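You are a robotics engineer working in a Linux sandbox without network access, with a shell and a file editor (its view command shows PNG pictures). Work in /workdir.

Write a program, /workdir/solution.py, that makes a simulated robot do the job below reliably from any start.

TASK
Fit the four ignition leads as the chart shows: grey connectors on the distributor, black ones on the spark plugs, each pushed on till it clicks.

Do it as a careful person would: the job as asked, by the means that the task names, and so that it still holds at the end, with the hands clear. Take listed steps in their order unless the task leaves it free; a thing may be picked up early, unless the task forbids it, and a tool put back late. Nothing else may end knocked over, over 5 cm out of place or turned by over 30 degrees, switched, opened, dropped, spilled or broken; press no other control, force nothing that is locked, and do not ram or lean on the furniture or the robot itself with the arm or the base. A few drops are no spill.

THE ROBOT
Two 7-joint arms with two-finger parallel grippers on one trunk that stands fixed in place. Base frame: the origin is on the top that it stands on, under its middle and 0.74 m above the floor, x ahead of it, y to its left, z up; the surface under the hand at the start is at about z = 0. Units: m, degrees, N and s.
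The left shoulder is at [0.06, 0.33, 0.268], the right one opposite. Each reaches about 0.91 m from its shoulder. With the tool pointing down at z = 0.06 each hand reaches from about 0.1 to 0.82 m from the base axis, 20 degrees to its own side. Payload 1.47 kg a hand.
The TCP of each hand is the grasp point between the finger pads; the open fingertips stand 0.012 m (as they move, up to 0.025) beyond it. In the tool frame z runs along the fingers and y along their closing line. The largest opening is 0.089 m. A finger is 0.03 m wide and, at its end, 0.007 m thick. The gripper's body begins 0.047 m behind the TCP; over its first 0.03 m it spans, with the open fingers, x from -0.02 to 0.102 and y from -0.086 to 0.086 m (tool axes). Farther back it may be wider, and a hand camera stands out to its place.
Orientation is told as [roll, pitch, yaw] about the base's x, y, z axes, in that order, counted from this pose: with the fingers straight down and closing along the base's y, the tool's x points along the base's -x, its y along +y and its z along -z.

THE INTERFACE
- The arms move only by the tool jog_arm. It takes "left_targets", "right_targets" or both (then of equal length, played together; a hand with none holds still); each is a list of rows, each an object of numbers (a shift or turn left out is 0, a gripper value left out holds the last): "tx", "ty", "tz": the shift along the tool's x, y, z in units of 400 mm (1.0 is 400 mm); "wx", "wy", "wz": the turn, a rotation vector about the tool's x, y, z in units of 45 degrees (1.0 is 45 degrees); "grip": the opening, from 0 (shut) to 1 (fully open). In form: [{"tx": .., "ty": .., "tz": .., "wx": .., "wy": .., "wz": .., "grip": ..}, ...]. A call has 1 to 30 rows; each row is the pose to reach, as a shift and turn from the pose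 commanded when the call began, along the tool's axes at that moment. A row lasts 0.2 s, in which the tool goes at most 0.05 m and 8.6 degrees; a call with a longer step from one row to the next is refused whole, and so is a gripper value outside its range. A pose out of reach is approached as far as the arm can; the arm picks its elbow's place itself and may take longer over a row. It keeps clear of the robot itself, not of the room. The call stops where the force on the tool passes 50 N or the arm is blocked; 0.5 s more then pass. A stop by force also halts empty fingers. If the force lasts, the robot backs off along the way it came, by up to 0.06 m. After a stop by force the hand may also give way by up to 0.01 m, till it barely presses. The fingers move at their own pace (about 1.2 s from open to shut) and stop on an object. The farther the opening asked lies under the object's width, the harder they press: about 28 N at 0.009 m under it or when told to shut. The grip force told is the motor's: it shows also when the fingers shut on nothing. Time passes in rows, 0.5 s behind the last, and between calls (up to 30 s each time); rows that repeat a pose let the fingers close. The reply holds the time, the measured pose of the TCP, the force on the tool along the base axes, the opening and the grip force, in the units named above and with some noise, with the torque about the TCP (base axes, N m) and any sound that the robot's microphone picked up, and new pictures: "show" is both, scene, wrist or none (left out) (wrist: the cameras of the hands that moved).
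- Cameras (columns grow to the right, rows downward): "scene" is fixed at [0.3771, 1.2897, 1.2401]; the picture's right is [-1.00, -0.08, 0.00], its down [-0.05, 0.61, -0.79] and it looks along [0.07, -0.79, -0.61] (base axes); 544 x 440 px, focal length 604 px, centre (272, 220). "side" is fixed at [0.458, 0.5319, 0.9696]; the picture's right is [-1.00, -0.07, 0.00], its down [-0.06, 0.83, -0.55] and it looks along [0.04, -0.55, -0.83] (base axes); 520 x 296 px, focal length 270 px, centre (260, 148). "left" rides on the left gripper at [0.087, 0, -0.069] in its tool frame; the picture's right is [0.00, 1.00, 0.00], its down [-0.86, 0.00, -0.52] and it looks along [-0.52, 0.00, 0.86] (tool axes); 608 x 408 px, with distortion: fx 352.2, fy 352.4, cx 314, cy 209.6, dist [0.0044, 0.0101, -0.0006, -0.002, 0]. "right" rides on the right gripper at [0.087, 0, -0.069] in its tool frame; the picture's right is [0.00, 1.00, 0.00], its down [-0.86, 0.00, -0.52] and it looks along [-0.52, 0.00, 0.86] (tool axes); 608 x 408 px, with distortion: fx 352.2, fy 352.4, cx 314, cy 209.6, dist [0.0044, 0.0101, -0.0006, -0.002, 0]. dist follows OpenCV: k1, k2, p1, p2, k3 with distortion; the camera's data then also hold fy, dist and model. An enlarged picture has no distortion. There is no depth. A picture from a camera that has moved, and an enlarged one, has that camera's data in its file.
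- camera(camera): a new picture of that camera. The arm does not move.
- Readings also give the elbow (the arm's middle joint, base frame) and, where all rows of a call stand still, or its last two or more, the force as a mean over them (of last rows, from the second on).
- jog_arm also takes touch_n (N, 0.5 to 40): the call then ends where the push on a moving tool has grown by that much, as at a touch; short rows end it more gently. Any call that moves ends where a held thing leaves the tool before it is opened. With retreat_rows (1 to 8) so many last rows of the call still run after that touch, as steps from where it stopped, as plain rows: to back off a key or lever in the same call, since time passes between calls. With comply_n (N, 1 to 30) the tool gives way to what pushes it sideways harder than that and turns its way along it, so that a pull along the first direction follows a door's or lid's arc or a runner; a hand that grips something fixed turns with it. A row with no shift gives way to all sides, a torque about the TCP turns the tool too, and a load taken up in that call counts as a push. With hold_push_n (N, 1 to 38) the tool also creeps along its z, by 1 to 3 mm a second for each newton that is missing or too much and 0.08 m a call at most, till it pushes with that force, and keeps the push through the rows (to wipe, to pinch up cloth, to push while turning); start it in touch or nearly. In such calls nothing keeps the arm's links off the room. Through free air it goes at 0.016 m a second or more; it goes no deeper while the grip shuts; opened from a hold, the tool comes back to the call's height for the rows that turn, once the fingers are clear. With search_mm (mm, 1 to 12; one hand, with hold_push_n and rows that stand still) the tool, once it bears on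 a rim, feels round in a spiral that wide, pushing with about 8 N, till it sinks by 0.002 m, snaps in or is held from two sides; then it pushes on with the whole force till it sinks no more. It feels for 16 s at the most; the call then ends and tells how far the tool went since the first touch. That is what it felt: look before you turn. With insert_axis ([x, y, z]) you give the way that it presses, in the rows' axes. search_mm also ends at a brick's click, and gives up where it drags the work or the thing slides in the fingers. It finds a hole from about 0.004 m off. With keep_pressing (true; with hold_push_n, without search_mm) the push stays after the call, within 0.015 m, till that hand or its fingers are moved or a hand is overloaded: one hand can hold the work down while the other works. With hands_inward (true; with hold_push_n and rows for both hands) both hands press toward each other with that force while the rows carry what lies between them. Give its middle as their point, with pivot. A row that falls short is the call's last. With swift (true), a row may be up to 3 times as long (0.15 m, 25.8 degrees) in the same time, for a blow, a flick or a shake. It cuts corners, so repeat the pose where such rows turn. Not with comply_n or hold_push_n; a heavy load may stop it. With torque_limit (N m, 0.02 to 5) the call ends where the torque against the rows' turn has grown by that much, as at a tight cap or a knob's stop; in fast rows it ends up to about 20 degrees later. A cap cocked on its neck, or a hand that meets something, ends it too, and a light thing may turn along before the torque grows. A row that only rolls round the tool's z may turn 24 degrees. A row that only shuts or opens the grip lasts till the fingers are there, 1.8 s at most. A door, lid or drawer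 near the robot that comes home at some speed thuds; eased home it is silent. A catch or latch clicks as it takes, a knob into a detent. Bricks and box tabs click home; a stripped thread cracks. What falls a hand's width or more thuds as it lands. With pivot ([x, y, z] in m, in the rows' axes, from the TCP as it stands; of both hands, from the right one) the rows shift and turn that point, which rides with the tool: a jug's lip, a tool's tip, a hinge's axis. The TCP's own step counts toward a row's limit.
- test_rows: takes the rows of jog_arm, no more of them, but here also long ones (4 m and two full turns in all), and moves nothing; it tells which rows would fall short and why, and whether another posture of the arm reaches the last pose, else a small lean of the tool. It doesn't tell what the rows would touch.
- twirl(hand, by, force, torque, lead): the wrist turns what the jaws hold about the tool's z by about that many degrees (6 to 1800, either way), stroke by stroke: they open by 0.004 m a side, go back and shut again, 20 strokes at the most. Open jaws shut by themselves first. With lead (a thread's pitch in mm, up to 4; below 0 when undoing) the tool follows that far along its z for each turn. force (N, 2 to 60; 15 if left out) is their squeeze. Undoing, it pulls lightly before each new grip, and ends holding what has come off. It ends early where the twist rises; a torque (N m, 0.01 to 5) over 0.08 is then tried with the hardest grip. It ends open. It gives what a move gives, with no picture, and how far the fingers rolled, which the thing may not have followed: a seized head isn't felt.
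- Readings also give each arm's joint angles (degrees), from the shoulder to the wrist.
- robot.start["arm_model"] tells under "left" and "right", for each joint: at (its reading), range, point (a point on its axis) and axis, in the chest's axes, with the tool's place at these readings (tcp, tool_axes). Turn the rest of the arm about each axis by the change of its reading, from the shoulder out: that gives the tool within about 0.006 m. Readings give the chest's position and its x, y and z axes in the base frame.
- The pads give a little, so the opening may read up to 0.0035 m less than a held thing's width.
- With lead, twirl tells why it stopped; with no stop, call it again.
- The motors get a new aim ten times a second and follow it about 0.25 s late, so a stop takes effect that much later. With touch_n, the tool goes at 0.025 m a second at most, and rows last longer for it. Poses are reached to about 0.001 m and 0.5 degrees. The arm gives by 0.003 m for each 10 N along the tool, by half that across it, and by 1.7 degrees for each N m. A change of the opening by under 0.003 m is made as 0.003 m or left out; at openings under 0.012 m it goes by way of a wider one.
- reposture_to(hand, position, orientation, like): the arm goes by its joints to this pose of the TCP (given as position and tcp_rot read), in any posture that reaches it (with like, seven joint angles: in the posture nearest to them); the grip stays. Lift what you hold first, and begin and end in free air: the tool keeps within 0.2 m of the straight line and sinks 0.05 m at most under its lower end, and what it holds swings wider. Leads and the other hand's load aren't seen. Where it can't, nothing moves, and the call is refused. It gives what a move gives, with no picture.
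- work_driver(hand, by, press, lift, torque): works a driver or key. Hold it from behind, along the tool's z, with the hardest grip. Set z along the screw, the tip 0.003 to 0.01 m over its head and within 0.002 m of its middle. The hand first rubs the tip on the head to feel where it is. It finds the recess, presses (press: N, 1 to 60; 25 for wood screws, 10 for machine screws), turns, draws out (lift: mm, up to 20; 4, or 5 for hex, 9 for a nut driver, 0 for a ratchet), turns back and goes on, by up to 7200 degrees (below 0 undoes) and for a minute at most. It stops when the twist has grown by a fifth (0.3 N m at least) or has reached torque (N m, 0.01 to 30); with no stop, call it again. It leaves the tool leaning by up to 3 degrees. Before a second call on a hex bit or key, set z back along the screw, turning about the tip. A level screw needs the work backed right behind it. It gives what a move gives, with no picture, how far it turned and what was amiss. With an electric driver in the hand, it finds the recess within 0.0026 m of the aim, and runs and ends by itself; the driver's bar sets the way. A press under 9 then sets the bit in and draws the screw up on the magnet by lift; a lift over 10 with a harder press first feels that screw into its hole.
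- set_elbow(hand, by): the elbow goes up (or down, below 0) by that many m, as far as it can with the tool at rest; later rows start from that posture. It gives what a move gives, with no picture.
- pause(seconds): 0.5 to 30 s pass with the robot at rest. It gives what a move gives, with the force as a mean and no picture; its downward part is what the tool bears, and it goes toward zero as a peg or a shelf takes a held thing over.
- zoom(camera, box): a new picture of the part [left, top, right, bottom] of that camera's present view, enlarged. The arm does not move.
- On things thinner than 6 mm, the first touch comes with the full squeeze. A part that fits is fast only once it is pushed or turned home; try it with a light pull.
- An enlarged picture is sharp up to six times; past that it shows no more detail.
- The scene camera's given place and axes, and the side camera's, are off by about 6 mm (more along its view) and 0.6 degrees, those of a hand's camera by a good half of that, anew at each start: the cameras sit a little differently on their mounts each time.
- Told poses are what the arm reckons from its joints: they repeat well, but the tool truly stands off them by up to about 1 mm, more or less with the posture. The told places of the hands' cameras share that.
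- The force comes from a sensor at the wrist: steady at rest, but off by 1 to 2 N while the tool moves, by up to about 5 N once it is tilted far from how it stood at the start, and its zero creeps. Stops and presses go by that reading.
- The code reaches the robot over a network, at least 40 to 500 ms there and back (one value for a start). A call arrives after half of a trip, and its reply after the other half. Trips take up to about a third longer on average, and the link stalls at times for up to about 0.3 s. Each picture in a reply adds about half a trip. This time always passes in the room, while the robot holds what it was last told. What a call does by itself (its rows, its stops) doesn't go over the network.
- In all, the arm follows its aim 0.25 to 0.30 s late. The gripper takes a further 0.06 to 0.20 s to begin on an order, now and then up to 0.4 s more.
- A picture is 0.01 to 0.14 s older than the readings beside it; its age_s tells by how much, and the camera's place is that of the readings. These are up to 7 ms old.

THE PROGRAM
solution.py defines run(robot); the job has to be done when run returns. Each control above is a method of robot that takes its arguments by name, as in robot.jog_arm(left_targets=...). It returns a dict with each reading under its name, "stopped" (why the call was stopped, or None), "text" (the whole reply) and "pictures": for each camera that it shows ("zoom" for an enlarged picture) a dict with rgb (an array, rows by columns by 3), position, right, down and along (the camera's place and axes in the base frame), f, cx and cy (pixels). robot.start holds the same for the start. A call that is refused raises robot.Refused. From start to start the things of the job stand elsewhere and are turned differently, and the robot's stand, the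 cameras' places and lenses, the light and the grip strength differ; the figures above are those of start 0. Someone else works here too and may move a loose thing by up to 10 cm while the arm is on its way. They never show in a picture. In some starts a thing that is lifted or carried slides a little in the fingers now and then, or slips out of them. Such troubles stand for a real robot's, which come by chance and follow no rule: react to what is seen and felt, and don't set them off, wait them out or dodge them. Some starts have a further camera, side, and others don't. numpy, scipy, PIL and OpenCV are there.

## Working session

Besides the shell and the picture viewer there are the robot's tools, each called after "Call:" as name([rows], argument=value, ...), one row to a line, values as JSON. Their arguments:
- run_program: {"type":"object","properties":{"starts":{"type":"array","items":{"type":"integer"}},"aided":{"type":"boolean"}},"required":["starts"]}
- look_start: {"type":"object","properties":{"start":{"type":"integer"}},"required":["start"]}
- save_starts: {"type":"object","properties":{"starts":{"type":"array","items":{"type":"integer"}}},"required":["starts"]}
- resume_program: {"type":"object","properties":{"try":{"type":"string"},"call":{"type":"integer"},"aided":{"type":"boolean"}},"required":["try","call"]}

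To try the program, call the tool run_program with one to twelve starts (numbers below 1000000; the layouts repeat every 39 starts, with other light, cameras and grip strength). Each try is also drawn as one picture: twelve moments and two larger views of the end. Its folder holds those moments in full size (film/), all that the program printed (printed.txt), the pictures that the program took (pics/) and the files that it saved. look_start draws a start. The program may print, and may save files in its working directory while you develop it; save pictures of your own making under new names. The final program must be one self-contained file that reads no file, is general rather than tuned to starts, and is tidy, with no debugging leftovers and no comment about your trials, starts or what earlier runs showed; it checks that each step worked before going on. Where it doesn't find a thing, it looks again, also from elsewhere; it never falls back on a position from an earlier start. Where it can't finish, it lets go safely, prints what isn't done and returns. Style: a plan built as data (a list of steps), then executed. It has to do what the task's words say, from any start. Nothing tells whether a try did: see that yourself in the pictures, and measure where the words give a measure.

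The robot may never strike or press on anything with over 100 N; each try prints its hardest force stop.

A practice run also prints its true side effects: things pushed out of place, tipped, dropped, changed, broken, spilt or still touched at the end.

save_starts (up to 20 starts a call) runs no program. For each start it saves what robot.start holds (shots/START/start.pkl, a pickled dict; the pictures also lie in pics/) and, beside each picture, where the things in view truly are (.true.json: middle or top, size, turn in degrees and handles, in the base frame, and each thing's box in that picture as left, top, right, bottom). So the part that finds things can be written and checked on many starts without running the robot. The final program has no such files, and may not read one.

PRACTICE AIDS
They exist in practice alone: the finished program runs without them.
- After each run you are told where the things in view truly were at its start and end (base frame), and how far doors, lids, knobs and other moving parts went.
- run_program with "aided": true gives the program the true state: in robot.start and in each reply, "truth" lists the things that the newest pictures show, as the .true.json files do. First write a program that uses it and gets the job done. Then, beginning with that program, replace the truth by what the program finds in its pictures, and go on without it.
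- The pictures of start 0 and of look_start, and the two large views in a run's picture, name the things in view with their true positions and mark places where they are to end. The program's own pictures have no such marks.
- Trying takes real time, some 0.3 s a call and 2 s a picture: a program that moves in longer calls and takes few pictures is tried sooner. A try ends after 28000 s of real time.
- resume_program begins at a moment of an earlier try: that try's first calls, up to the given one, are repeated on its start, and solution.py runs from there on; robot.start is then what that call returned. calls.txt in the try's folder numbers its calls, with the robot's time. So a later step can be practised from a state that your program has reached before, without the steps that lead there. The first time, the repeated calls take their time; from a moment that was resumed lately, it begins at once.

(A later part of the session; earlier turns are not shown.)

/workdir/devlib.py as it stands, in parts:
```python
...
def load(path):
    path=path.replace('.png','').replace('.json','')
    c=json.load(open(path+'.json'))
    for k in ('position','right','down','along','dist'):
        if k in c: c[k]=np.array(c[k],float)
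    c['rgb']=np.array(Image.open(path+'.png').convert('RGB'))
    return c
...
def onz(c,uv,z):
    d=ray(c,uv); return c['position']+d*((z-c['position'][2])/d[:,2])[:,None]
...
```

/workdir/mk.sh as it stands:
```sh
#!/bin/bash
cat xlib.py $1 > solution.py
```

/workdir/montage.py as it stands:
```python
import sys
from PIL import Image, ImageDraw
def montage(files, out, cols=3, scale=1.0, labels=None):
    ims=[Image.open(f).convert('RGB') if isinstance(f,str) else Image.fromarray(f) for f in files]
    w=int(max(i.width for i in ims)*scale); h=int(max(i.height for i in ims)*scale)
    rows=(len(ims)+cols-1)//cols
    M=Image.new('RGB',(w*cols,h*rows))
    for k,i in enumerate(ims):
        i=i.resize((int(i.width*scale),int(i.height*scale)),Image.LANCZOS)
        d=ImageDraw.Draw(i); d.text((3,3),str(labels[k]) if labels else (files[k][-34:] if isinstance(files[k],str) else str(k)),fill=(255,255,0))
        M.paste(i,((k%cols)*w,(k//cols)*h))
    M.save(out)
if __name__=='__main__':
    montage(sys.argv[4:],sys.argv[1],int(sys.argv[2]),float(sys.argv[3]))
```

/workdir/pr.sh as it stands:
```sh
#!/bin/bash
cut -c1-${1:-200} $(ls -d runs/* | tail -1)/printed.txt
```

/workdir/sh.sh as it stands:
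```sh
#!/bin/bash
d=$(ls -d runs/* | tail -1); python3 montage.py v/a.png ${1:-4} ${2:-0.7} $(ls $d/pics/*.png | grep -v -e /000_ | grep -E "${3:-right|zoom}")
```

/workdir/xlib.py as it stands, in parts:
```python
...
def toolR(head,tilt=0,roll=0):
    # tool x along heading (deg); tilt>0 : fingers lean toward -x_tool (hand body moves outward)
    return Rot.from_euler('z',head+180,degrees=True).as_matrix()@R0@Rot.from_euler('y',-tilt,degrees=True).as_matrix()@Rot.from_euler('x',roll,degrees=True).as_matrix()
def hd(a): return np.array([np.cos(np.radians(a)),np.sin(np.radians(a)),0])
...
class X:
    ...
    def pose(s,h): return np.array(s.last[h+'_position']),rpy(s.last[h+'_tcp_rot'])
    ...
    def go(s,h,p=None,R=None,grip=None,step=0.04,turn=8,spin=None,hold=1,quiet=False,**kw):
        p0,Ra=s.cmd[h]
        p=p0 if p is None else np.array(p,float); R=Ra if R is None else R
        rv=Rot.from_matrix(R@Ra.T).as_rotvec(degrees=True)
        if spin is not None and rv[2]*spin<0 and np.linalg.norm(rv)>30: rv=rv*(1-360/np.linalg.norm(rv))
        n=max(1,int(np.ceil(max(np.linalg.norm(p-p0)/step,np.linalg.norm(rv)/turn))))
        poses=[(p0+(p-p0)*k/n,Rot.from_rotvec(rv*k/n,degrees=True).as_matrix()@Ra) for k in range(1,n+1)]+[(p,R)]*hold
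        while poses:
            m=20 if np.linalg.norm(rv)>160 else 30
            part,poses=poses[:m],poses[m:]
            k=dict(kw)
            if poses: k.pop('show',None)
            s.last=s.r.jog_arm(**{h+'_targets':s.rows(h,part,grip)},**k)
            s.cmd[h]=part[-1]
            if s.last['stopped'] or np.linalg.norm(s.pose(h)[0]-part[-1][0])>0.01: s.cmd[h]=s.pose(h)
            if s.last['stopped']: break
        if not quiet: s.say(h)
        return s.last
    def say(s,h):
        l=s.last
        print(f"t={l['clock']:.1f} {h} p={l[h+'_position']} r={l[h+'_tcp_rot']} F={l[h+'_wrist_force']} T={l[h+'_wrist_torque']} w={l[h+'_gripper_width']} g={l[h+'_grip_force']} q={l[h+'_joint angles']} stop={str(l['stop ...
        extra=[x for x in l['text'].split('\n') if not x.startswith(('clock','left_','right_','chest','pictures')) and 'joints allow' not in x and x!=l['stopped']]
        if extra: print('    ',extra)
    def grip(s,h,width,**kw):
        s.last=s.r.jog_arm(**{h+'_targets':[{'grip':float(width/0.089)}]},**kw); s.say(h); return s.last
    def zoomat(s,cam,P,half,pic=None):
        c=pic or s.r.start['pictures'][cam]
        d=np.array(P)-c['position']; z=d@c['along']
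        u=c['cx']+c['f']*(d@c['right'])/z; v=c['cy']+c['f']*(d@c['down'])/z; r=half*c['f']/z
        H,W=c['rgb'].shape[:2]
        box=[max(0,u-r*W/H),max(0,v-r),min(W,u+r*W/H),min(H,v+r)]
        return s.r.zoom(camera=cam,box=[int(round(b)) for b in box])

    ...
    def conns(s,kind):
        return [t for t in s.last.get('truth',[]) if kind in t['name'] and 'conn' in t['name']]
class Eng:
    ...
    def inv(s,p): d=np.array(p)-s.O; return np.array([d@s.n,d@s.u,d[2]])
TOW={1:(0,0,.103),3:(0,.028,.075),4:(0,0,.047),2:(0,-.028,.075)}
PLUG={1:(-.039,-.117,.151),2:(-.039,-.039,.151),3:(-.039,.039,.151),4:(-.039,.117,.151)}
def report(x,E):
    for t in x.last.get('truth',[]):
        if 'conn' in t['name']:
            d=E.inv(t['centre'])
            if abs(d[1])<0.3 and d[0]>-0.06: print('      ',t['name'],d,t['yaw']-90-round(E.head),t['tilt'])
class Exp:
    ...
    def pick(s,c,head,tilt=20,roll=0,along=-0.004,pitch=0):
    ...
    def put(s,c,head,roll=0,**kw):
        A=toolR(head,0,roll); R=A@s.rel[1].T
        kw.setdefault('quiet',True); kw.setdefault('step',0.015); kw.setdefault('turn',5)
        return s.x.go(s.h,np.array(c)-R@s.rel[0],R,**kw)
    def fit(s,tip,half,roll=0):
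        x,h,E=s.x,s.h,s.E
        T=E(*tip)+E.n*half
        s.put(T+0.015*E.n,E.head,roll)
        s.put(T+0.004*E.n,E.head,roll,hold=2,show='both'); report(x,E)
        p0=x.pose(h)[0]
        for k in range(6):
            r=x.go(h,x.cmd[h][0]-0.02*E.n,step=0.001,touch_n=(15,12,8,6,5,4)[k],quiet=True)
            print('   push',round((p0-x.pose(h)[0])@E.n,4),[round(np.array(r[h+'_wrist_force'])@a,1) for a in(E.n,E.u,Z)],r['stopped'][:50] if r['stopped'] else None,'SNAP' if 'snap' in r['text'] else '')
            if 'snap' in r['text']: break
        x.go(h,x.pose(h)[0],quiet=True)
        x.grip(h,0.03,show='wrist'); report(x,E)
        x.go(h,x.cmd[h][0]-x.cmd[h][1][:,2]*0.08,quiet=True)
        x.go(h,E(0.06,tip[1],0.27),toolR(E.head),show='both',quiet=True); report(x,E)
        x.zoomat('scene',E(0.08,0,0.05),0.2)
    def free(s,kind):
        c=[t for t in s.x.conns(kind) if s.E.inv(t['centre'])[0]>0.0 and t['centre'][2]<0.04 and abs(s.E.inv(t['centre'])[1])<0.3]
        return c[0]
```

```bash
cd /workdir
sed -i "s/if s.last\['stopped'\] or np.linalg.norm(s.pose(h)\[0\]-part\[-1\]\[0\])>0.01: s.cmd/if s.last['stopped'] or 'short by' in s.last['text']: s.cmd/" xlib.py
cat > coarse.py <<'EOF'
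from devlib import *
import pickle
def box_pts(n0,n1,u0,u1,z0,z1,faces,step=0.02):
    out=[]
    g=lambda a,b:np.linspace(a,b,max(2,int((b-a)/step)+2))[1:-1] if b-a>step else np.array([(a+b)/2])
    for f in faces:
        if f in('n+','n-'): P=[( n1 if f=='n+' else n0,u,z) for u in g(u0,u1) for z in g(z0,z1)];N=(1 if f=='n+' else -1,0,0)
        if f in('u+','u-'): P=[(n,u1 if f=='u+' else u0,z) for n in g(n0,n1) for z in g(z0,z1)];N=(0,1 if f=='u+' else -1,0)
        if f=='z': P=[(n,u,z1) for n in g(n0,n1) for u in g(u0,u1)];N=(0,0,1)
        out+= [(*p,*N) for p in P]
    return np.array(out)
GREEN=box_pts(-.205,-.097,-.165,.165,.02,.115,['n+','n-','u+','u-'],0.015)
GREEN=GREEN[~((GREEN[:,3]>0)&(abs(GREEN[:,1])<0.045))]
a=np.radians(np.arange(0,360,30))
CAP=np.array([(n,.035*np.cos(t),.075+.035*np.sin(t),0,np.cos(t),np.sin(t)) for t in a for n in(-.045,-.03,-.018)]+[(-.012,.025*np.cos(t),.075+.025*np.sin(t),1,0,0) for t in a])
DARK=box_pts(-.185,-.12,-.15,.15,.18,.21,['z','n+','n-'],0.012); DARK=DARK[~((abs(DARK[:,0]+.152)<.014)&(DARK[:,1]>-.06)&(DARK[:,1]<.1))]
LABEL=np.array([(-.152,u,.21,0,0,1) for u in np.linspace(-.04,.08,8)])
def maps(rgb):
    f=cv2.GaussianBlur(rgb.astype(np.float32),(0,0),1.0)+4
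    r,g,b=f[...,0],f[...,1],f[...,2]; v=f.max(2); med=np.median(v)
    green=np.clip((np.minimum(g/r-1.15,g/b-1.0))*8,0,1)
    red=np.clip((r/g-1.7)*3,0,1)
    dark=np.clip((0.6-v/med)*5,0,1)*np.clip((1.6-v/f.min(2))*4,0,1)
    white=np.clip((f.min(2)/med-0.8)*3,0,1)
    return green,red,dark,white
def score(c,M,poses):
    cs,sn=np.cos(poses[:,2:3]),np.sin(poses[:,2:3]); tot=0
    H,W=M[0].shape
    for pts,m,w in zip((GREEN,CAP,DARK,LABEL),M,(1,1,0.7,0.3)):
        X=poses[:,:1]+cs*pts[:,0]-sn*pts[:,1]-c['position'][0];Y=poses[:,1:2]+sn*pts[:,0]+cs*pts[:,1]-c['position'][1];Zz=pts[:,2]-c['position'][2]
        vis=((cs*pts[:,3]-sn*pts[:,4])*X+(sn*pts[:,3]+cs*pts[:,4])*Y+pts[:,5]*Zz)<-0.15*np.sqrt(X*X+Y*Y+Zz*Zz)
        d=lambda a:X*a[0]+Y*a[1]+Zz*a[2]
        z=d(c['along']);u=np.clip(c['cx']+c['f']*d(c['right'])/z,0,W-1).astype(int);v=np.clip(c['cy']+c['f']*d(c['down'])/z,0,H-1).astype(int)
        tot=tot+w*(m[v,u]*vis).sum(1)/np.maximum(vis.sum(1),1)
    return tot
def find(pics):
    Ms=[maps(c['rgb']) for c in pics]
    c=pics[0]; g=Ms[0][0]>0.5
    k,lab,st,cen=cv2.connectedComponentsWithStats(cv2.dilate(g.astype(np.uint8),np.ones((15,15))))
    best=[]
    for i in 1+np.argsort(-st[1:,4])[:3]:
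        p=onz(c,cen[i],0.07)[0]
        G=np.array([(p[0]+dx+.15*np.cos(h),p[1]+dy+.15*np.sin(h),h) for dx in np.arange(-.16,.161,.02) for dy in np.arange(-.16,.161,.02) for h in np.radians(np.arange(0,360,10))])
        s=sum(score(c_,M,G) for c_,M in zip(pics,Ms)); b=G[s.argmax()]
        for sc in (1,.5,.25,.12):
            G=b+sc*np.array([(x,y,h) for x in np.linspace(-.03,.03,7) for y in np.linspace(-.03,.03,7) for h in np.linspace(-.2,.2,7)])
            s=sum(score(c_,M,G) for c_,M in zip(pics,Ms)); b=G[s.argmax()]
        best.append((s.max()/len(pics),b))
    return max(best,key=lambda t:t[0])
if __name__=='__main__':
    ims=[];res={}
    for i in range(40):
        s=pickle.load(open(f'shots/{i}/start.pkl','rb'));c=s['pictures']['scene']
        sc,b=find([c,s['pictures']['side']]); sc1,b1=find([c])
        hdg=(np.degrees(b[2])+180)%360-180
        n=np.array([np.cos(b[2]),np.sin(b[2])]);u=np.array([-n[1],n[0]])
        T=json.load(open(f'shots/{i}/pics/000_scene.true.json'))['things']
        print(i,f'{sc:.2f} ({b[0]:.3f},{b[1]:.3f}) {hdg:.0f} | {sc1:.2f} d={np.linalg.norm(b1[:2]-b[:2])*1000:.0f},{np.degrees(b1[2]-b[2]):.0f} |',' '.join(f"{x['name'].split()[1][0]}({(np.array(x['centre'][:2])-b[:2])@n:.2f},{(np.array(x['centre'][:2])-b[:2])@u:.2f})" for x in T if 'lead' not in x['name'] and 'black' not in x['name']))
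        res[i]=[b[0],b[1],hdg]
    json.dump(res,open('engines.json','w'))
EOF
python3 coarse.py
```

```text
0 1.57 (0.501,-0.064) 47 | 1.87 d=2,3 | g(-0.18,-0.42) g(-0.03,-0.18) g(-0.20,0.23) g(-0.18,0.37)
1 1.84 (0.463,-0.093) 46 | 1.91 d=5,-5 | g(-0.19,-0.36) g(-0.07,-0.30) g(-0.07,0.24)
2 1.86 (0.479,-0.038) 44 | 1.78 d=3,2 | g(-0.13,-0.38) g(-0.08,-0.29) g(-0.03,0.21) g(-0.18,0.40) c(-0.37,-0.41)
3 2.01 (0.501,-0.054) 46 | 2.14 d=4,1 | g(-0.09,-0.44) g(-0.02,-0.33) g(-0.03,0.22) g(-0.16,0.37)
4 1.41 (0.371,-0.306) 0 | 2.09 d=6,-0 | g(-0.10,-0.41) g(-0.14,-0.31) g(-0.03,0.27) g(-0.21,0.39) c(-0.32,-0.45)
5 1.71 (0.461,-0.107) 46 | 1.77 d=3,-0 | g(-0.12,-0.41) g(-0.06,-0.30) g(-0.03,0.28)
6 1.40 (0.357,-0.309) 1 | 2.01 d=9,-2 | g(-0.09,-0.44) g(0.01,-0.30) g(-0.10,0.29) g(-0.02,0.41)
7 1.78 (0.468,-0.108) 46 | 1.94 d=1,-0 | g(-0.09,-0.41) g(-0.11,-0.30) g(-0.12,0.40)
8 1.80 (0.480,-0.108) 48 | 1.88 d=20,9 | g(-0.17,-0.43) g(-0.11,-0.29) g(0.03,0.28)
9 1.82 (0.451,-0.035) 48 | 2.06 d=3,-0 | g(-0.14,-0.45) g(-0.07,-0.32) g(-0.04,0.34)
10 1.75 (0.418,-0.003) 68 | 1.94 d=37,-23 | g(-0.22,-0.44) g(-0.15,-0.27) g(-0.00,0.20) c(-0.52,-0.20)
11 2.12 (0.468,-0.096) 49 | 2.06 d=7,-3 | g(-0.11,-0.42) g(-0.19,-0.31) g(0.03,0.25) g(0.00,0.41) c(-0.40,-0.29)
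12 1.85 (0.465,-0.105) 45 | 2.02 d=6,2 | g(-0.04,-0.39) g(-0.03,-0.24) g(-0.06,0.26) g(-0.02,0.43) c(-0.36,-0.40)
13 1.72 (0.510,-0.138) 44 | 2.12 d=0,1 | g(-0.08,-0.41) g(-0.01,-0.31) g(-0.11,0.26) g(-0.13,0.39)
14 1.86 (0.479,-0.016) 46 | 2.00 d=3,-1 | g(-0.16,-0.45) g(-0.04,-0.32) g(-0.03,0.23) g(-0.20,0.35) c(-0.34,-0.32)
15 1.71 (0.468,-0.031) 47 | 1.89 d=31,-1 | g(-0.07,-0.42) g(-0.01,-0.19) g(-0.02,0.24) g(-0.18,0.35)
16 1.97 (0.474,-0.022) 49 | 2.11 d=0,0 | g(-0.20,-0.43) g(-0.03,-0.31) g(-0.12,0.40) c(-0.40,-0.35)
17 2.01 (0.509,-0.058) 46 | 2.11 d=19,6 | g(-0.14,-0.41) g(-0.10,-0.29) g(-0.17,0.29) g(-0.06,0.37) c(-0.39,-0.30)
18 2.14 (0.504,-0.146) 45 | 2.32 d=0,0 | g(-0.25,-0.32) g(0.01,-0.25) g(0.00,0.16)
19 1.87 (0.460,-0.034) 47 | 2.03 d=1,0 | g(-0.03,-0.40) g(0.01,-0.18) g(0.04,0.27) g(-0.12,0.38) c(-0.31,-0.32)
20 1.58 (0.536,-0.104) 51 | 1.71 d=13,-7 | g(-0.07,-0.41) g(-0.04,-0.26) g(-0.00,0.26) g(-0.21,0.33)
21 2.07 (0.496,-0.065) 48 | 2.20 d=4,-0 | g(-0.13,-0.43) g(-0.03,-0.21) g(0.01,0.18) g(-0.01,0.29)
22 1.89 (0.455,-0.014) 55 | 2.27 d=0,-0 | g(-0.15,-0.44) g(-0.06,-0.29) g(-0.01,0.16) g(-0.03,0.34)
23 1.95 (0.464,-0.100) 46 | 1.98 d=1,1 | g(-0.03,-0.33) g(0.00,-0.19) g(0.01,0.29) g(-0.08,0.43)
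24 1.91 (0.508,-0.137) 46 | 2.05 d=4,0 | g(-0.09,-0.45) g(-0.11,-0.29) g(-0.17,0.29) g(-0.08,0.38) c(-0.29,-0.44)
25 1.52 (0.461,-0.107) 45 | 2.01 d=7,-0 | g(-0.03,-0.44) g(-0.01,-0.16) g(-0.21,0.24) g(0.04,0.40)
26 1.93 (0.540,-0.096) 46 | 2.08 d=1,1 | g(-0.23,-0.33) g(-0.13,-0.31) g(-0.13,0.38) c(-0.42,-0.29)
27 1.90 (0.506,-0.123) 45 | 2.25 d=10,0 | g(-0.07,-0.42) g(-0.05,-0.20) g(-0.23,0.24) g(-0.05,0.40)
28 2.06 (0.530,-0.093) 45 | 2.15 d=3,-0 | g(-0.13,-0.42) g(-0.00,-0.22) g(-0.04,0.27) g(-0.18,0.38)
29 1.77 (0.508,-0.051) 45 | 2.22 d=1,-0 | g(-0.01,-0.39) g(-0.04,-0.29) g(-0.03,0.25) g(-0.20,0.38) c(-0.46,-0.35)
30 1.68 (0.502,-0.052) 45 | 2.09 d=25,-0 | g(-0.04,-0.42) g(-0.06,-0.31) g(-0.24,0.25) g(-0.10,0.41)
31 1.88 (0.526,-0.101) 47 | 2.04 d=1,-0 | g(-0.01,-0.42) g(0.04,-0.30) g(0.00,0.25) g(-0.12,0.39)
32 1.73 (0.364,-0.201) 0 | 1.81 d=3,1 | g(-0.00,-0.39) g(-0.12,-0.28) g(-0.17,0.25) g(-0.25,0.38)
33 1.87 (0.352,-0.294) 1 | 1.88 d=18,-1 | g(-0.00,-0.42) g(-0.18,-0.31) g(0.01,0.26) g(-0.21,0.36) c(-0.42,-0.41)
34 1.83 (0.501,-0.055) 46 | 2.02 d=6,2 | g(-0.07,-0.47) g(-0.10,-0.32) g(-0.01,0.25) g(-0.22,0.28) c(-0.40,-0.42)
35 1.77 (0.531,-0.082) 46 | 2.15 d=2,0 | g(-0.16,-0.46) g(-0.09,-0.32) g(-0.02,0.26) g(-0.21,0.32) c(-0.39,-0.37)
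36 1.86 (0.456,-0.100) 44 | 2.14 d=9,2 | g(-0.08,-0.45) g(-0.19,-0.36) g(-0.15,0.27) g(-0.07,0.41) c(-0.37,-0.36)
37 1.67 (0.454,-0.104) 46 | 1.90 d=14,-1 | g(-0.13,-0.44) g(0.02,-0.29) g(-0.11,0.39)
38 2.01 (0.458,-0.025) 47 | 2.21 d=7,-3 | g(-0.01,-0.38) g(-0.15,-0.29) g(-0.13,0.26) g(-0.03,0.34)
39 1.53 (0.256,-0.237) -170 | 1.85 d=308,-150 | g(-0.38,0.31) g(-0.36,0.03) g(0.03,-0.20) g(0.10,-0.31)
```

```bash
cd /workdir
python3 - <<'EOF'
s=open('xlib.py').read()
a=s.index("        p0=x.pose(h)[0]\n        for k in range(6):"); b=s.index("        x.grip(h,0.03,show='wrist'); report")
s=s[:a]+'''        p0,Rw=x.cmd[h]; c=p0-0.004*E.n; R=Rw; log=[]
        for k in range(30):
            r=x.go(h,c,R,hold=2,quiet=True); F=np.array(r[h+'_wrist_force']); fn=F@E.n; p,Rm=x.pose(h)
            log.append(f"{(p0-p)@E.n*1000:.1f}:{fn:.0f},{F@E.u:.0f},{F[2]:.0f}")
            if 'snap' in r['text'] or r['stopped'] or fn>42: break
            c=c-E.n*(0.003 if fn<12 else 0.002)+(F-fn*E.n)*0.0002
            R=Rot.from_rotvec(0.7*Rot.from_matrix(Rw@Rm.T).as_rotvec()).as_matrix()@R
        print('  PUSH',' '.join(log),'SNAP' if 'snap' in r['text'] else 'none',r['stopped'])
        x.go(h,*x.pose(h),quiet=True)
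'''+s[b:]
s=s.replace("x.go(h,E(0.06,tip[1],0.27),toolR(E.head),show='both',quiet=True); report(x,E)","x.go(h,E(0.06,tip[1],0.3),toolR(E.head),show='both',quiet=True); report(x,E)")
s=s.replace("s.put(T+0.004*E.n,E.head,roll,hold=2,show='both'); report(x,E)","s.put(T+0.004*E.n,E.head,roll,hold=2,show='both'); g=min(x.conns(''),key=lambda t:np.linalg.norm(t['centre']-T)); err=T+0.004*E.n-g['centre']; print('  err',E.inv(err+E.O),g['tilt']); x.go(h,x.cmd[h][0]+err,quiet=True)")
s=s.replace("x.grip(h,0.03,show='wrist'); report(x,E)","x.grip(h,0.03)")
s=s.replace("    def free(s,kind):",'''    def pickfree(s,kind,tilt=20,roll=0):
        t=s.free(kind); hh=t['yaw']-90; pitch=90-t['tilt']
        if np.cos(np.radians(hh-s.E.head))<0: hh+=180
        print('  free',s.E.inv(t['centre']),(hh-s.E.head+180)%360-180,pitch)
        s.x.go(s.h,np.array(t['centre'])*[1,1,0]+0.3*Z+hd(hh+90)*np.sin(np.radians(roll))*-0.28,toolR(hh),quiet=True)
        s.pick(t['centre'],hh,tilt,roll,along=-0.008 if kind=='black' else -0.004,pitch=pitch)
    def free(s,kind):''')
s=s.replace("s.E.inv(t['centre'])[0]>0.0 and","s.E.inv(t['centre'])[0]>-0.02 and").replace("[1])<0.3]\n","[1])<0.23]\n")
s=s.replace("def grip(s,h,width,**kw):\n        s.last=s.r.jog_arm(**{h+'_targets':[{'grip':float(width/0.089)}]},**kw); s.say(h)","def grip(s,h,width,**kw):\n        s.last=s.r.jog_arm(**{h+'_targets':[{'grip':float(width/0.089)}]},**kw); print('  w',s.last[h+'_gripper_width'])")
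s=s.replace("        if not quiet: s.say(h)","        if not quiet or 'short by' in s.last['text'] or (s.last['stopped'] and 'touch_n' not in kw): s.say(h)")
open('xlib.py','w').write(s)
EOF
cat > e7.py <<'EOF'
def run(robot):
    E=Eng((0.4695,-0.0955),44.6); e=Exp(robot,E); x=e.x; h='right'
    x.go('left',[0.3,0.45,0.4],quiet=True)
    x.go(h,[0.3,-0.05,0.35],toolR(78),spin=-1,grip=0.036/0.089,quiet=True)
    x.go(h,[0.242,0.03,0.33],quiet=True)
    e.pick([0.242,0.017,0.01],78)
    e.put(E(-0.06,0.24,0.045),70)
    e.put(E(0.02,0.2,0.045),E.head)
    e.put(E(0.04,0.1,0.045),E.head)
    e.fit(TOW[4],0.02)
    e.pickfree('black')
    e.put(E(0.05,0.14,0.15),E.head+10)
    e.fit(PLUG[4],0.03)
    x.go(h,[0.57,-0.33,0.33],toolR(66),quiet=True)
    e.pick([0.625,-0.351,0.01],66)
    e.put(E(-0.05,-0.28,0.05),60)
    e.put(E(-0.02,-0.2,0.05),E.head)
    e.put(E(0.04,-0.1,0.05),E.head)
    e.put(E(0.04,-0.04,0.075),E.head)
    e.fit(TOW[3],0.02)
    e.pickfree('black',roll=20)
    x.zoomat('scene',E(0.08,0,0.05),0.2)
    e.put(E(0.06,-0.06,0.15),E.head+10)
    x.zoomat('scene',E(0.08,0,0.05),0.2)
    e.fit(PLUG[3],0.03)
EOF
./mk.sh e7.py; python3 -c "
exec(open('xlib.py').read())
print(toolR(0,0,20)[:,2])"
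```

```text
[ 0.      0.342  -0.9397]
```

Call:
run_program(starts=[1], aided=true)

```text
start 1: the program ran to its end; ended at 200 s after 136 calls; force stops 0; side effects: none; picture: runs/011_start1/film.png
truly, at the start (base frame, m): red ignition lead middle [0.649, -0.391, 0.005]; short grey connector middle [0.59, -0.474, 0.01], turned 135.0 degrees; long black connector middle [0.544, -0.441, 0.009], turned 135.0 degrees; red ignition lead middle [0.64, -0.248, 0.005]; short grey connector middle [0.625, -0.351, 0.01], turned 156.0 degrees; long black connector middle [0.569, -0.338, 0.009], turned 156.0 degrees; red ignition lead middle [0.235, 0.121, 0.005]; short grey connector middle [0.242, 0.017, 0.01], turned 168.0 degrees; long black connector middle [0.186, 0.018, 0.009], turned 168.0 degrees; red ignition lead middle [0.141, 0.01, 0.005]
truly, at the end (base frame, m): red ignition lead middle [0.649, -0.391, 0.005]; short grey connector middle [0.59, -0.474, 0.01], turned 135.0 degrees; long black connector middle [0.544, -0.441, 0.009], turned 135.0 degrees; red ignition lead middle [0.514, 0.009, 0.045]; short grey connector middle [0.455, -0.071, 0.075], turned 135.0 degrees; long black connector middle [0.507, -0.093, 0.011], turned -174.0 degrees; red ignition lead middle [0.477, 0.014, 0.09]; short grey connector middle [0.476, -0.091, 0.047], turned 132.0 degrees; long black connector middle [0.359, -0.037, 0.15], turned 135.0 degrees; red ignition lead middle [0.141, 0.01, 0.005]; short grey connector middle [0.1, -0.091, 0.01], turned 122.0 degrees; long black connector middle [0.062, -0.049, 0.009], turned 122.0 degrees
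  w 0.0179
  err [-0.     -0.0009  0.    ] 90
  PUSH 4.2:-0,0,-0 6.2:2,1,-0 7.3:6,-0,-1 8.2:11,-0,-3 11.5:9,-1,-2 12.0:15,-1,-5 12.2:17,-1,-3 12.7:20,0,-4 12.9:22,-0,-4 13.6:25,-1,-4 17.3:21,0,-1 SNAP None
  w 0.0296
       short grey connector [ 0.0071 -0.0007  0.047 ] 0.0 90
       long black connector [0.0597 0.1567 0.009 ] -47.0 90
  free [0.0597 0.1567 0.009 ] -46.599999999999994 0
  w 0.0168
  err [ 0.0001 -0.0011  0.    ] 90
  PUSH 3.6:-0,0,-0 6.9:-0,-0,-0 9.5:-0,0,-0 12.4:3,1,-2 12.3:8,1,-3 12.7:14,0,-4 12.5:19,0,-3 12.8:22,0,-2 13.3:24,-0,-1 24.5:5,4,1 25.7:7,3,3 26.9:12,2,-0 27.6:19,1,-3 28.1:22,0,-3 28.5:27,1,-6 29.0:31,1,-5 30.9:29,0,-3 32.7:28,1,-1 SNAP None
  w 0.03
       short grey connector [0.0064 0.     0.047 ] 0.0 90
       long black connector [-0.0376  0.1192  0.15  ] 0.0 89
  w 0.0179
  err [ 0.0009 -0.0004  0.    ] 90
  PUSH 4.6:-0,-0,-0 6.5:3,-0,-1 6.8:7,-0,-2 7.0:13,-1,-6 11.6:7,-1,-2 12.3:13,-1,-3 12.6:16,-1,-3 13.0:19,-1,-4 13.7:23,-1,-5 14.0:25,-0,-4 14.2:26,-1,-3 17.7:25,-1,-2 SNAP None
  w 0.0296
       short grey connector [0.0069 0.0276 0.075 ] 0.0 90
       long black connector [ 0.032  -0.0252  0.012 ] -307.0 85
       short grey connector [0.0064 0.     0.047 ] 0.0 90
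       long black connector [-0.0376  0.1192  0.15  ] 0.0 90
  free [ 0.032  -0.0252  0.012 ] 53.39999999999998 5
  w 0.007
t=149.0 right p=[0.5403, -0.0811, 0.1091] r=[-21.4, -15.4, -93.3] F=[-0.2, -0.2, 0.2] T=[0.05, -0.05, -0.03] w=0.0 g=22.8 q=[32.0, 43.5, -6.1, 72.7, 2.3, 90.1, -57.7] stop=stopped in row 4 (right hand): the held thing left the tool;
  err [-0.0119  0.0114  0.076 ] 90
  PUSH 4.2:-0,0,0 7.2:-0,0,0 10.6:-0,-0,0 13.4:-1,-0,0 15.8:-0,0,0 18.9:-0,0,0 21.6:-0,0,0 24.8:-0,0,0 27.4:-0,0,0 31.0:-0,0,0 33.9:-0,0,0 36.5:-0,0,0 39.4:-0,-0,0 43.3:-0,0,0 45.8:-0,0,0 48.7:-0,-0,0 52.3:-0,-0,0 54.5:-0,0,0 57.6:-0,0,0 60.5:-0,0,0 63.4:-0,-0,0 67.2:-0,0,0 69.9:-0,-0,0 72.6:-0,-0,0 75.4:-0,-0,0 78.2:-0,0,0 81.0:-0,0,0 84.0:-0,0,0 88.0:-0,0,0 90.5:-0,0,0 none None
  w 0.03
       short grey connector [0.0069 0.0276 0.075 ] 0.0 90
       long black connector [ 0.0285 -0.0246  0.011 ] -309.0 86
       short grey connector [ 0.0078 -0.0014  0.047 ] -3.0 91
       long black connector [-0.0376  0.1192  0.15  ] 0.0 90
```

```bash
cd /workdir; ./sh.sh 4 0.8 'zoom'; ./pr.sh 330 | head -24
```

```text
  w 0.0179
  err [-0.     -0.0009  0.    ] 90
  PUSH 4.2:-0,0,-0 6.2:2,1,-0 7.3:6,-0,-1 8.2:11,-0,-3 11.5:9,-1,-2 12.0:15,-1,-5 12.2:17,-1,-3 12.7:20,0,-4 12.9:22,-0,-4 13.6:25,-1,-4 17.3:21,0,-1 SNAP None
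  w 0.0296
       short grey connector [ 0.0071 -0.0007  0.047 ] 0.0 90
       long black connector [0.0597 0.1567 0.009 ] -47.0 90
  free [0.0597 0.1567 0.009 ] -46.599999999999994 0
  w 0.0168
  err [ 0.0001 -0.0011  0.    ] 90
  PUSH 3.6:-0,0,-0 6.9:-0,-0,-0 9.5:-0,0,-0 12.4:3,1,-2 12.3:8,1,-3 12.7:14,0,-4 12.5:19,0,-3 12.8:22,0,-2 13.3:24,-0,-1 24.5:5,4,1 25.7:7,3,3 26.9:12,2,-0 27.6:19,1,-3 28.1:22,0,-3 28.5:27,1,-6 29.0:31,1,-5 30.9:29,0,-3 32.7:28,1,-1 SNAP None
  w 0.03
       short grey connector [0.0064 0.     0.047 ] 0.0 90
       long black connector [-0.0376  0.1192  0.15  ] 0.0 89
  w 0.0179
  err [ 0.0009 -0.0004  0.    ] 90
  PUSH 4.6:-0,-0,-0 6.5:3,-0,-1 6.8:7,-0,-2 7.0:13,-1,-6 11.6:7,-1,-2 12.3:13,-1,-3 12.6:16,-1,-3 13.0:19,-1,-4 13.7:23,-1,-5 14.0:25,-0,-4 14.2:26,-1,-3 17.7:25,-1,-2 SNAP None
  w 0.0296
       short grey connector [0.0069 0.0276 0.075 ] 0.0 90
       long black connector [ 0.032  -0.0252  0.012 ] -307.0 85
       short grey connector [0.0064 0.     0.047 ] 0.0 90
       long black connector [-0.0376  0.1192  0.15  ] 0.0 90
  free [ 0.032  -0.0252  0.012 ] 53.39999999999998 5
  w 0.007
t=149.0 right p=[0.5403, -0.0811, 0.1091] r=[-21.4, -15.4, -93.3] F=[-0.2, -0.2, 0.2] T=[0.05, -0.05, -0.03] w=0.0 g=22.8 q=[32.0, 43.5, -6.1, 72.7, 2.3, 90.1, -57.7] stop=stopped in row 4 (right hand): the held thing left the tool;
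```

View /workdir/v/a.png

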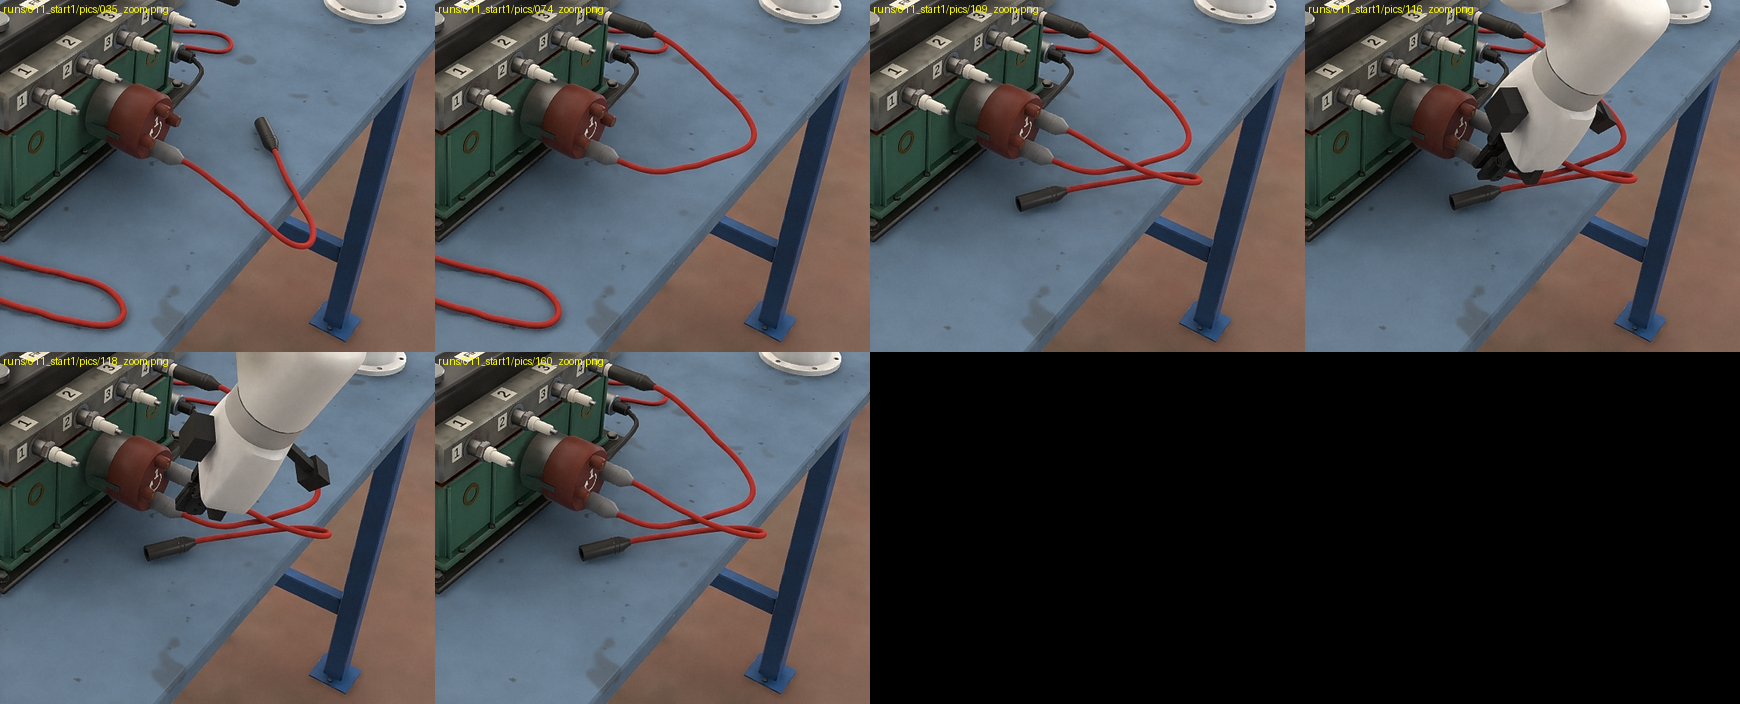

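```bash
cd /workdir
cat > kin.py <<'EOF'
import numpy as np
from scipy.spatial.transform import Rotation as Rot
class Arm:
    def __init__(s,start,h):
        m=start['arm_model'][h]; c=np.array(start['chest position'])
        s.at=np.array(m['at']); s.range=np.array(m['range']); s.point=np.array(m['point'])+c
        s.axis=np.array(m['axis']); s.axis/=np.linalg.norm(s.axis,axis=1)[:,None]
        s.tcp=np.array(m['tcp'])+c; s.R=np.array(m['tool_axes']).T
    def fk(s,q):
        R=np.eye(3); t=np.zeros(3); P=[]; A=[]
        Rs=Rot.from_rotvec(s.axis*np.radians(np.array(q)-s.at)[:,None]).as_matrix()
        for i in range(7):
            P.append(R@s.point[i]+t); A.append(R@s.axis[i])
            t=t+R@(s.point[i]-Rs[i]@s.point[i]); R=R@Rs[i]
        return R@s.tcp+t,R@s.R,np.array(P),np.array(A)
    def ik(s,p,R,q,iters=40,rest=None):
        q=np.array(q,float)
        for k in range(iters):
            p1,R1,P,A=s.fk(q)
            e=np.r_[p-p1,0.3*Rot.from_matrix(R@R1.T).as_rotvec()]
            if np.linalg.norm(e)<3e-4 and (rest is None or k>8): break
            J=np.vstack([np.cross(A,p1-P).T,0.3*A.T])
            Ji=J.T@np.linalg.inv(J@J.T+2e-4*np.eye(6))
            dq=Ji@e
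            if rest is not None and k<iters-8: dq+=(np.eye(7)-Ji@J)@(0.3*np.radians(rest-q)*np.array([0,0,1,0,0.3,0,0]))
            dq*=min(1,0.4/np.abs(dq).max())
            q=np.clip(q+np.degrees(dq),s.range[:,0]+3,s.range[:,1]-3); q[3]=max(q[3],18)
        return q,np.linalg.norm(e)
EOF
cat > t1.py <<'EOF'
exec(open('xlib.py').read()); from kin import *; import pickle,json
st=pickle.load(open('shots/1/start.pkl','rb')); arms={h:Arm(st,h) for h in('left','right')}
p,R,P,A=arms['right'].fk([66.5, 34.3, -42.2, 95.7, 16.2, 78.0, -25.0]);print(p,P)
for nm,O,hh in (('s1',(0.4695,-0.0955),45),('s13',(0.515,-0.14),45),('s26',(0.545,-0.096),45),('s6',(0.357,-0.31),0),('s4',(0.375,-0.306),0),('s14',(0.48,-0.015),45)):
    E=Eng(O,hh)
    for h,name,tip in (('left','P1',(-.01,-.12,.15)),('left','P2',(-.01,-.04,.15)),('left','T1',(0.03,0,.103)),('left','T2',(0.03,-.028,.075)),('right','T4',(0.04,0,.047)),('right','P1',(0.02,-.12,.15))):
        out=[]
        for tilt in (20,0):
            for roll in (0,-15,-30,-45):
                R=toolR(hh,0,roll)@Rot.from_euler('y',-tilt,degrees=True).as_matrix()
                p=E(*tip)-R[:,2]*0.017
                q0=[30,30,10,90,0,70,80] if h=='left' else [50,20,-30,100,0,70,-20]
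                q,e=arms[h].ik(p,R,q0,rest=np.array(q0))
                out.append(f'{q[3]:4.0f}' if e<0.002 else '   -')
            out.append('|')
        print(nm,h,name,' '.join(out))
EOF
python3 t1.py
```

```text
[ 0.4895 -0.0753  0.1227] [[ 0.0601 -0.3298  0.2679]
 [ 0.0601 -0.3298  0.2679]
 [ 0.126  -0.1783  0.51  ]
 [ 0.1711 -0.1629  0.488 ]
 [ 0.4805 -0.0384  0.3781]
 [ 0.4805 -0.0384  0.3781]
 [ 0.5257 -0.0392  0.2635]]
s1 left P1   23   74   94  105 |   23   76   97  110 |
s1 left P2   79  100  114  117 |   79  101  118  129 |
s1 left T1   93  110  121  123 |   95  114  129  138 |
s1 left T2   85  104  116  126 |   88  108  122  131 |
s1 right T4   94   97   98   96 |  118  122  122  119 |
s1 right P1   82   91   97  101 |  107  115  120  122 |
s13 left P1    -   29   72   88 |    -   38   76   92 |
s13 left P2   46   80   98  109 |   46   82  102  114 |
s13 left T1   70   93  108  119 |   74   97  114  124 |
s13 left T2   58   86  101  111 |   63   90  107  116 |
s13 right T4   88   94   97   97 |  114  119  121  120 |
s13 right P1   71   84   93   98 |   99  109  116  119 |
s26 left P1    -   35   73   89 |    -   47   79   95 |
s26 left P2   48   81   99  106 |   53   85  104  117 |
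s26 left T1   70   93  107  112 |   76   99  115  125 |
s26 left T2   58   85  101  111 |   66   92  108  118 |
s26 right T4   71   77   81   81 |  101  107  109  108 |
s26 right P1   48   66   77   83 |   87   98  105  109 |
s6 left P1    -    -    -   52 |    -    -   52   75 |
s6 left P2    -    -   66   82 |    -   61   85   99 |
s6 left T1    -   42   72   85 |   23   73   92  103 |
s6 left T2    -    -   62   77 |    -   62   84   96 |
s6 right T4  136  134  130  125 |  155  152  147  141 |
s6 right P1  131  134  135  134 |  149  151  151  151 |
s4 left P1    -    -    -   48 |    -    -   49   73 |
s4 left P2    -    -   62   79 |    -   59   83   97 |
s4 left T1    -   31   68   82 |    -   70   89  101 |
s4 left T2    -    -   58   74 |    -   60   82   94 |
s4 right T4  132  130  126  121 |  152  149  144  138 |
s4 right P1  128  130  131  131 |  146  148  148  147 |
s14 left P1   61   88  104  111 |   66   92  110  122 |
s14 left P2   91  109  121  126 |   94  114  129  140 |
s14 left T1  102  117  127  131 |  107  124  137  146 |
s14 left T2   95  112  122  124 |  101  119  132  140 |
s14 right T4   74   76   76   72 |  105  107  106  102 |
s14 right P1   64   73   79   82 |   97  103  107  109 |
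```

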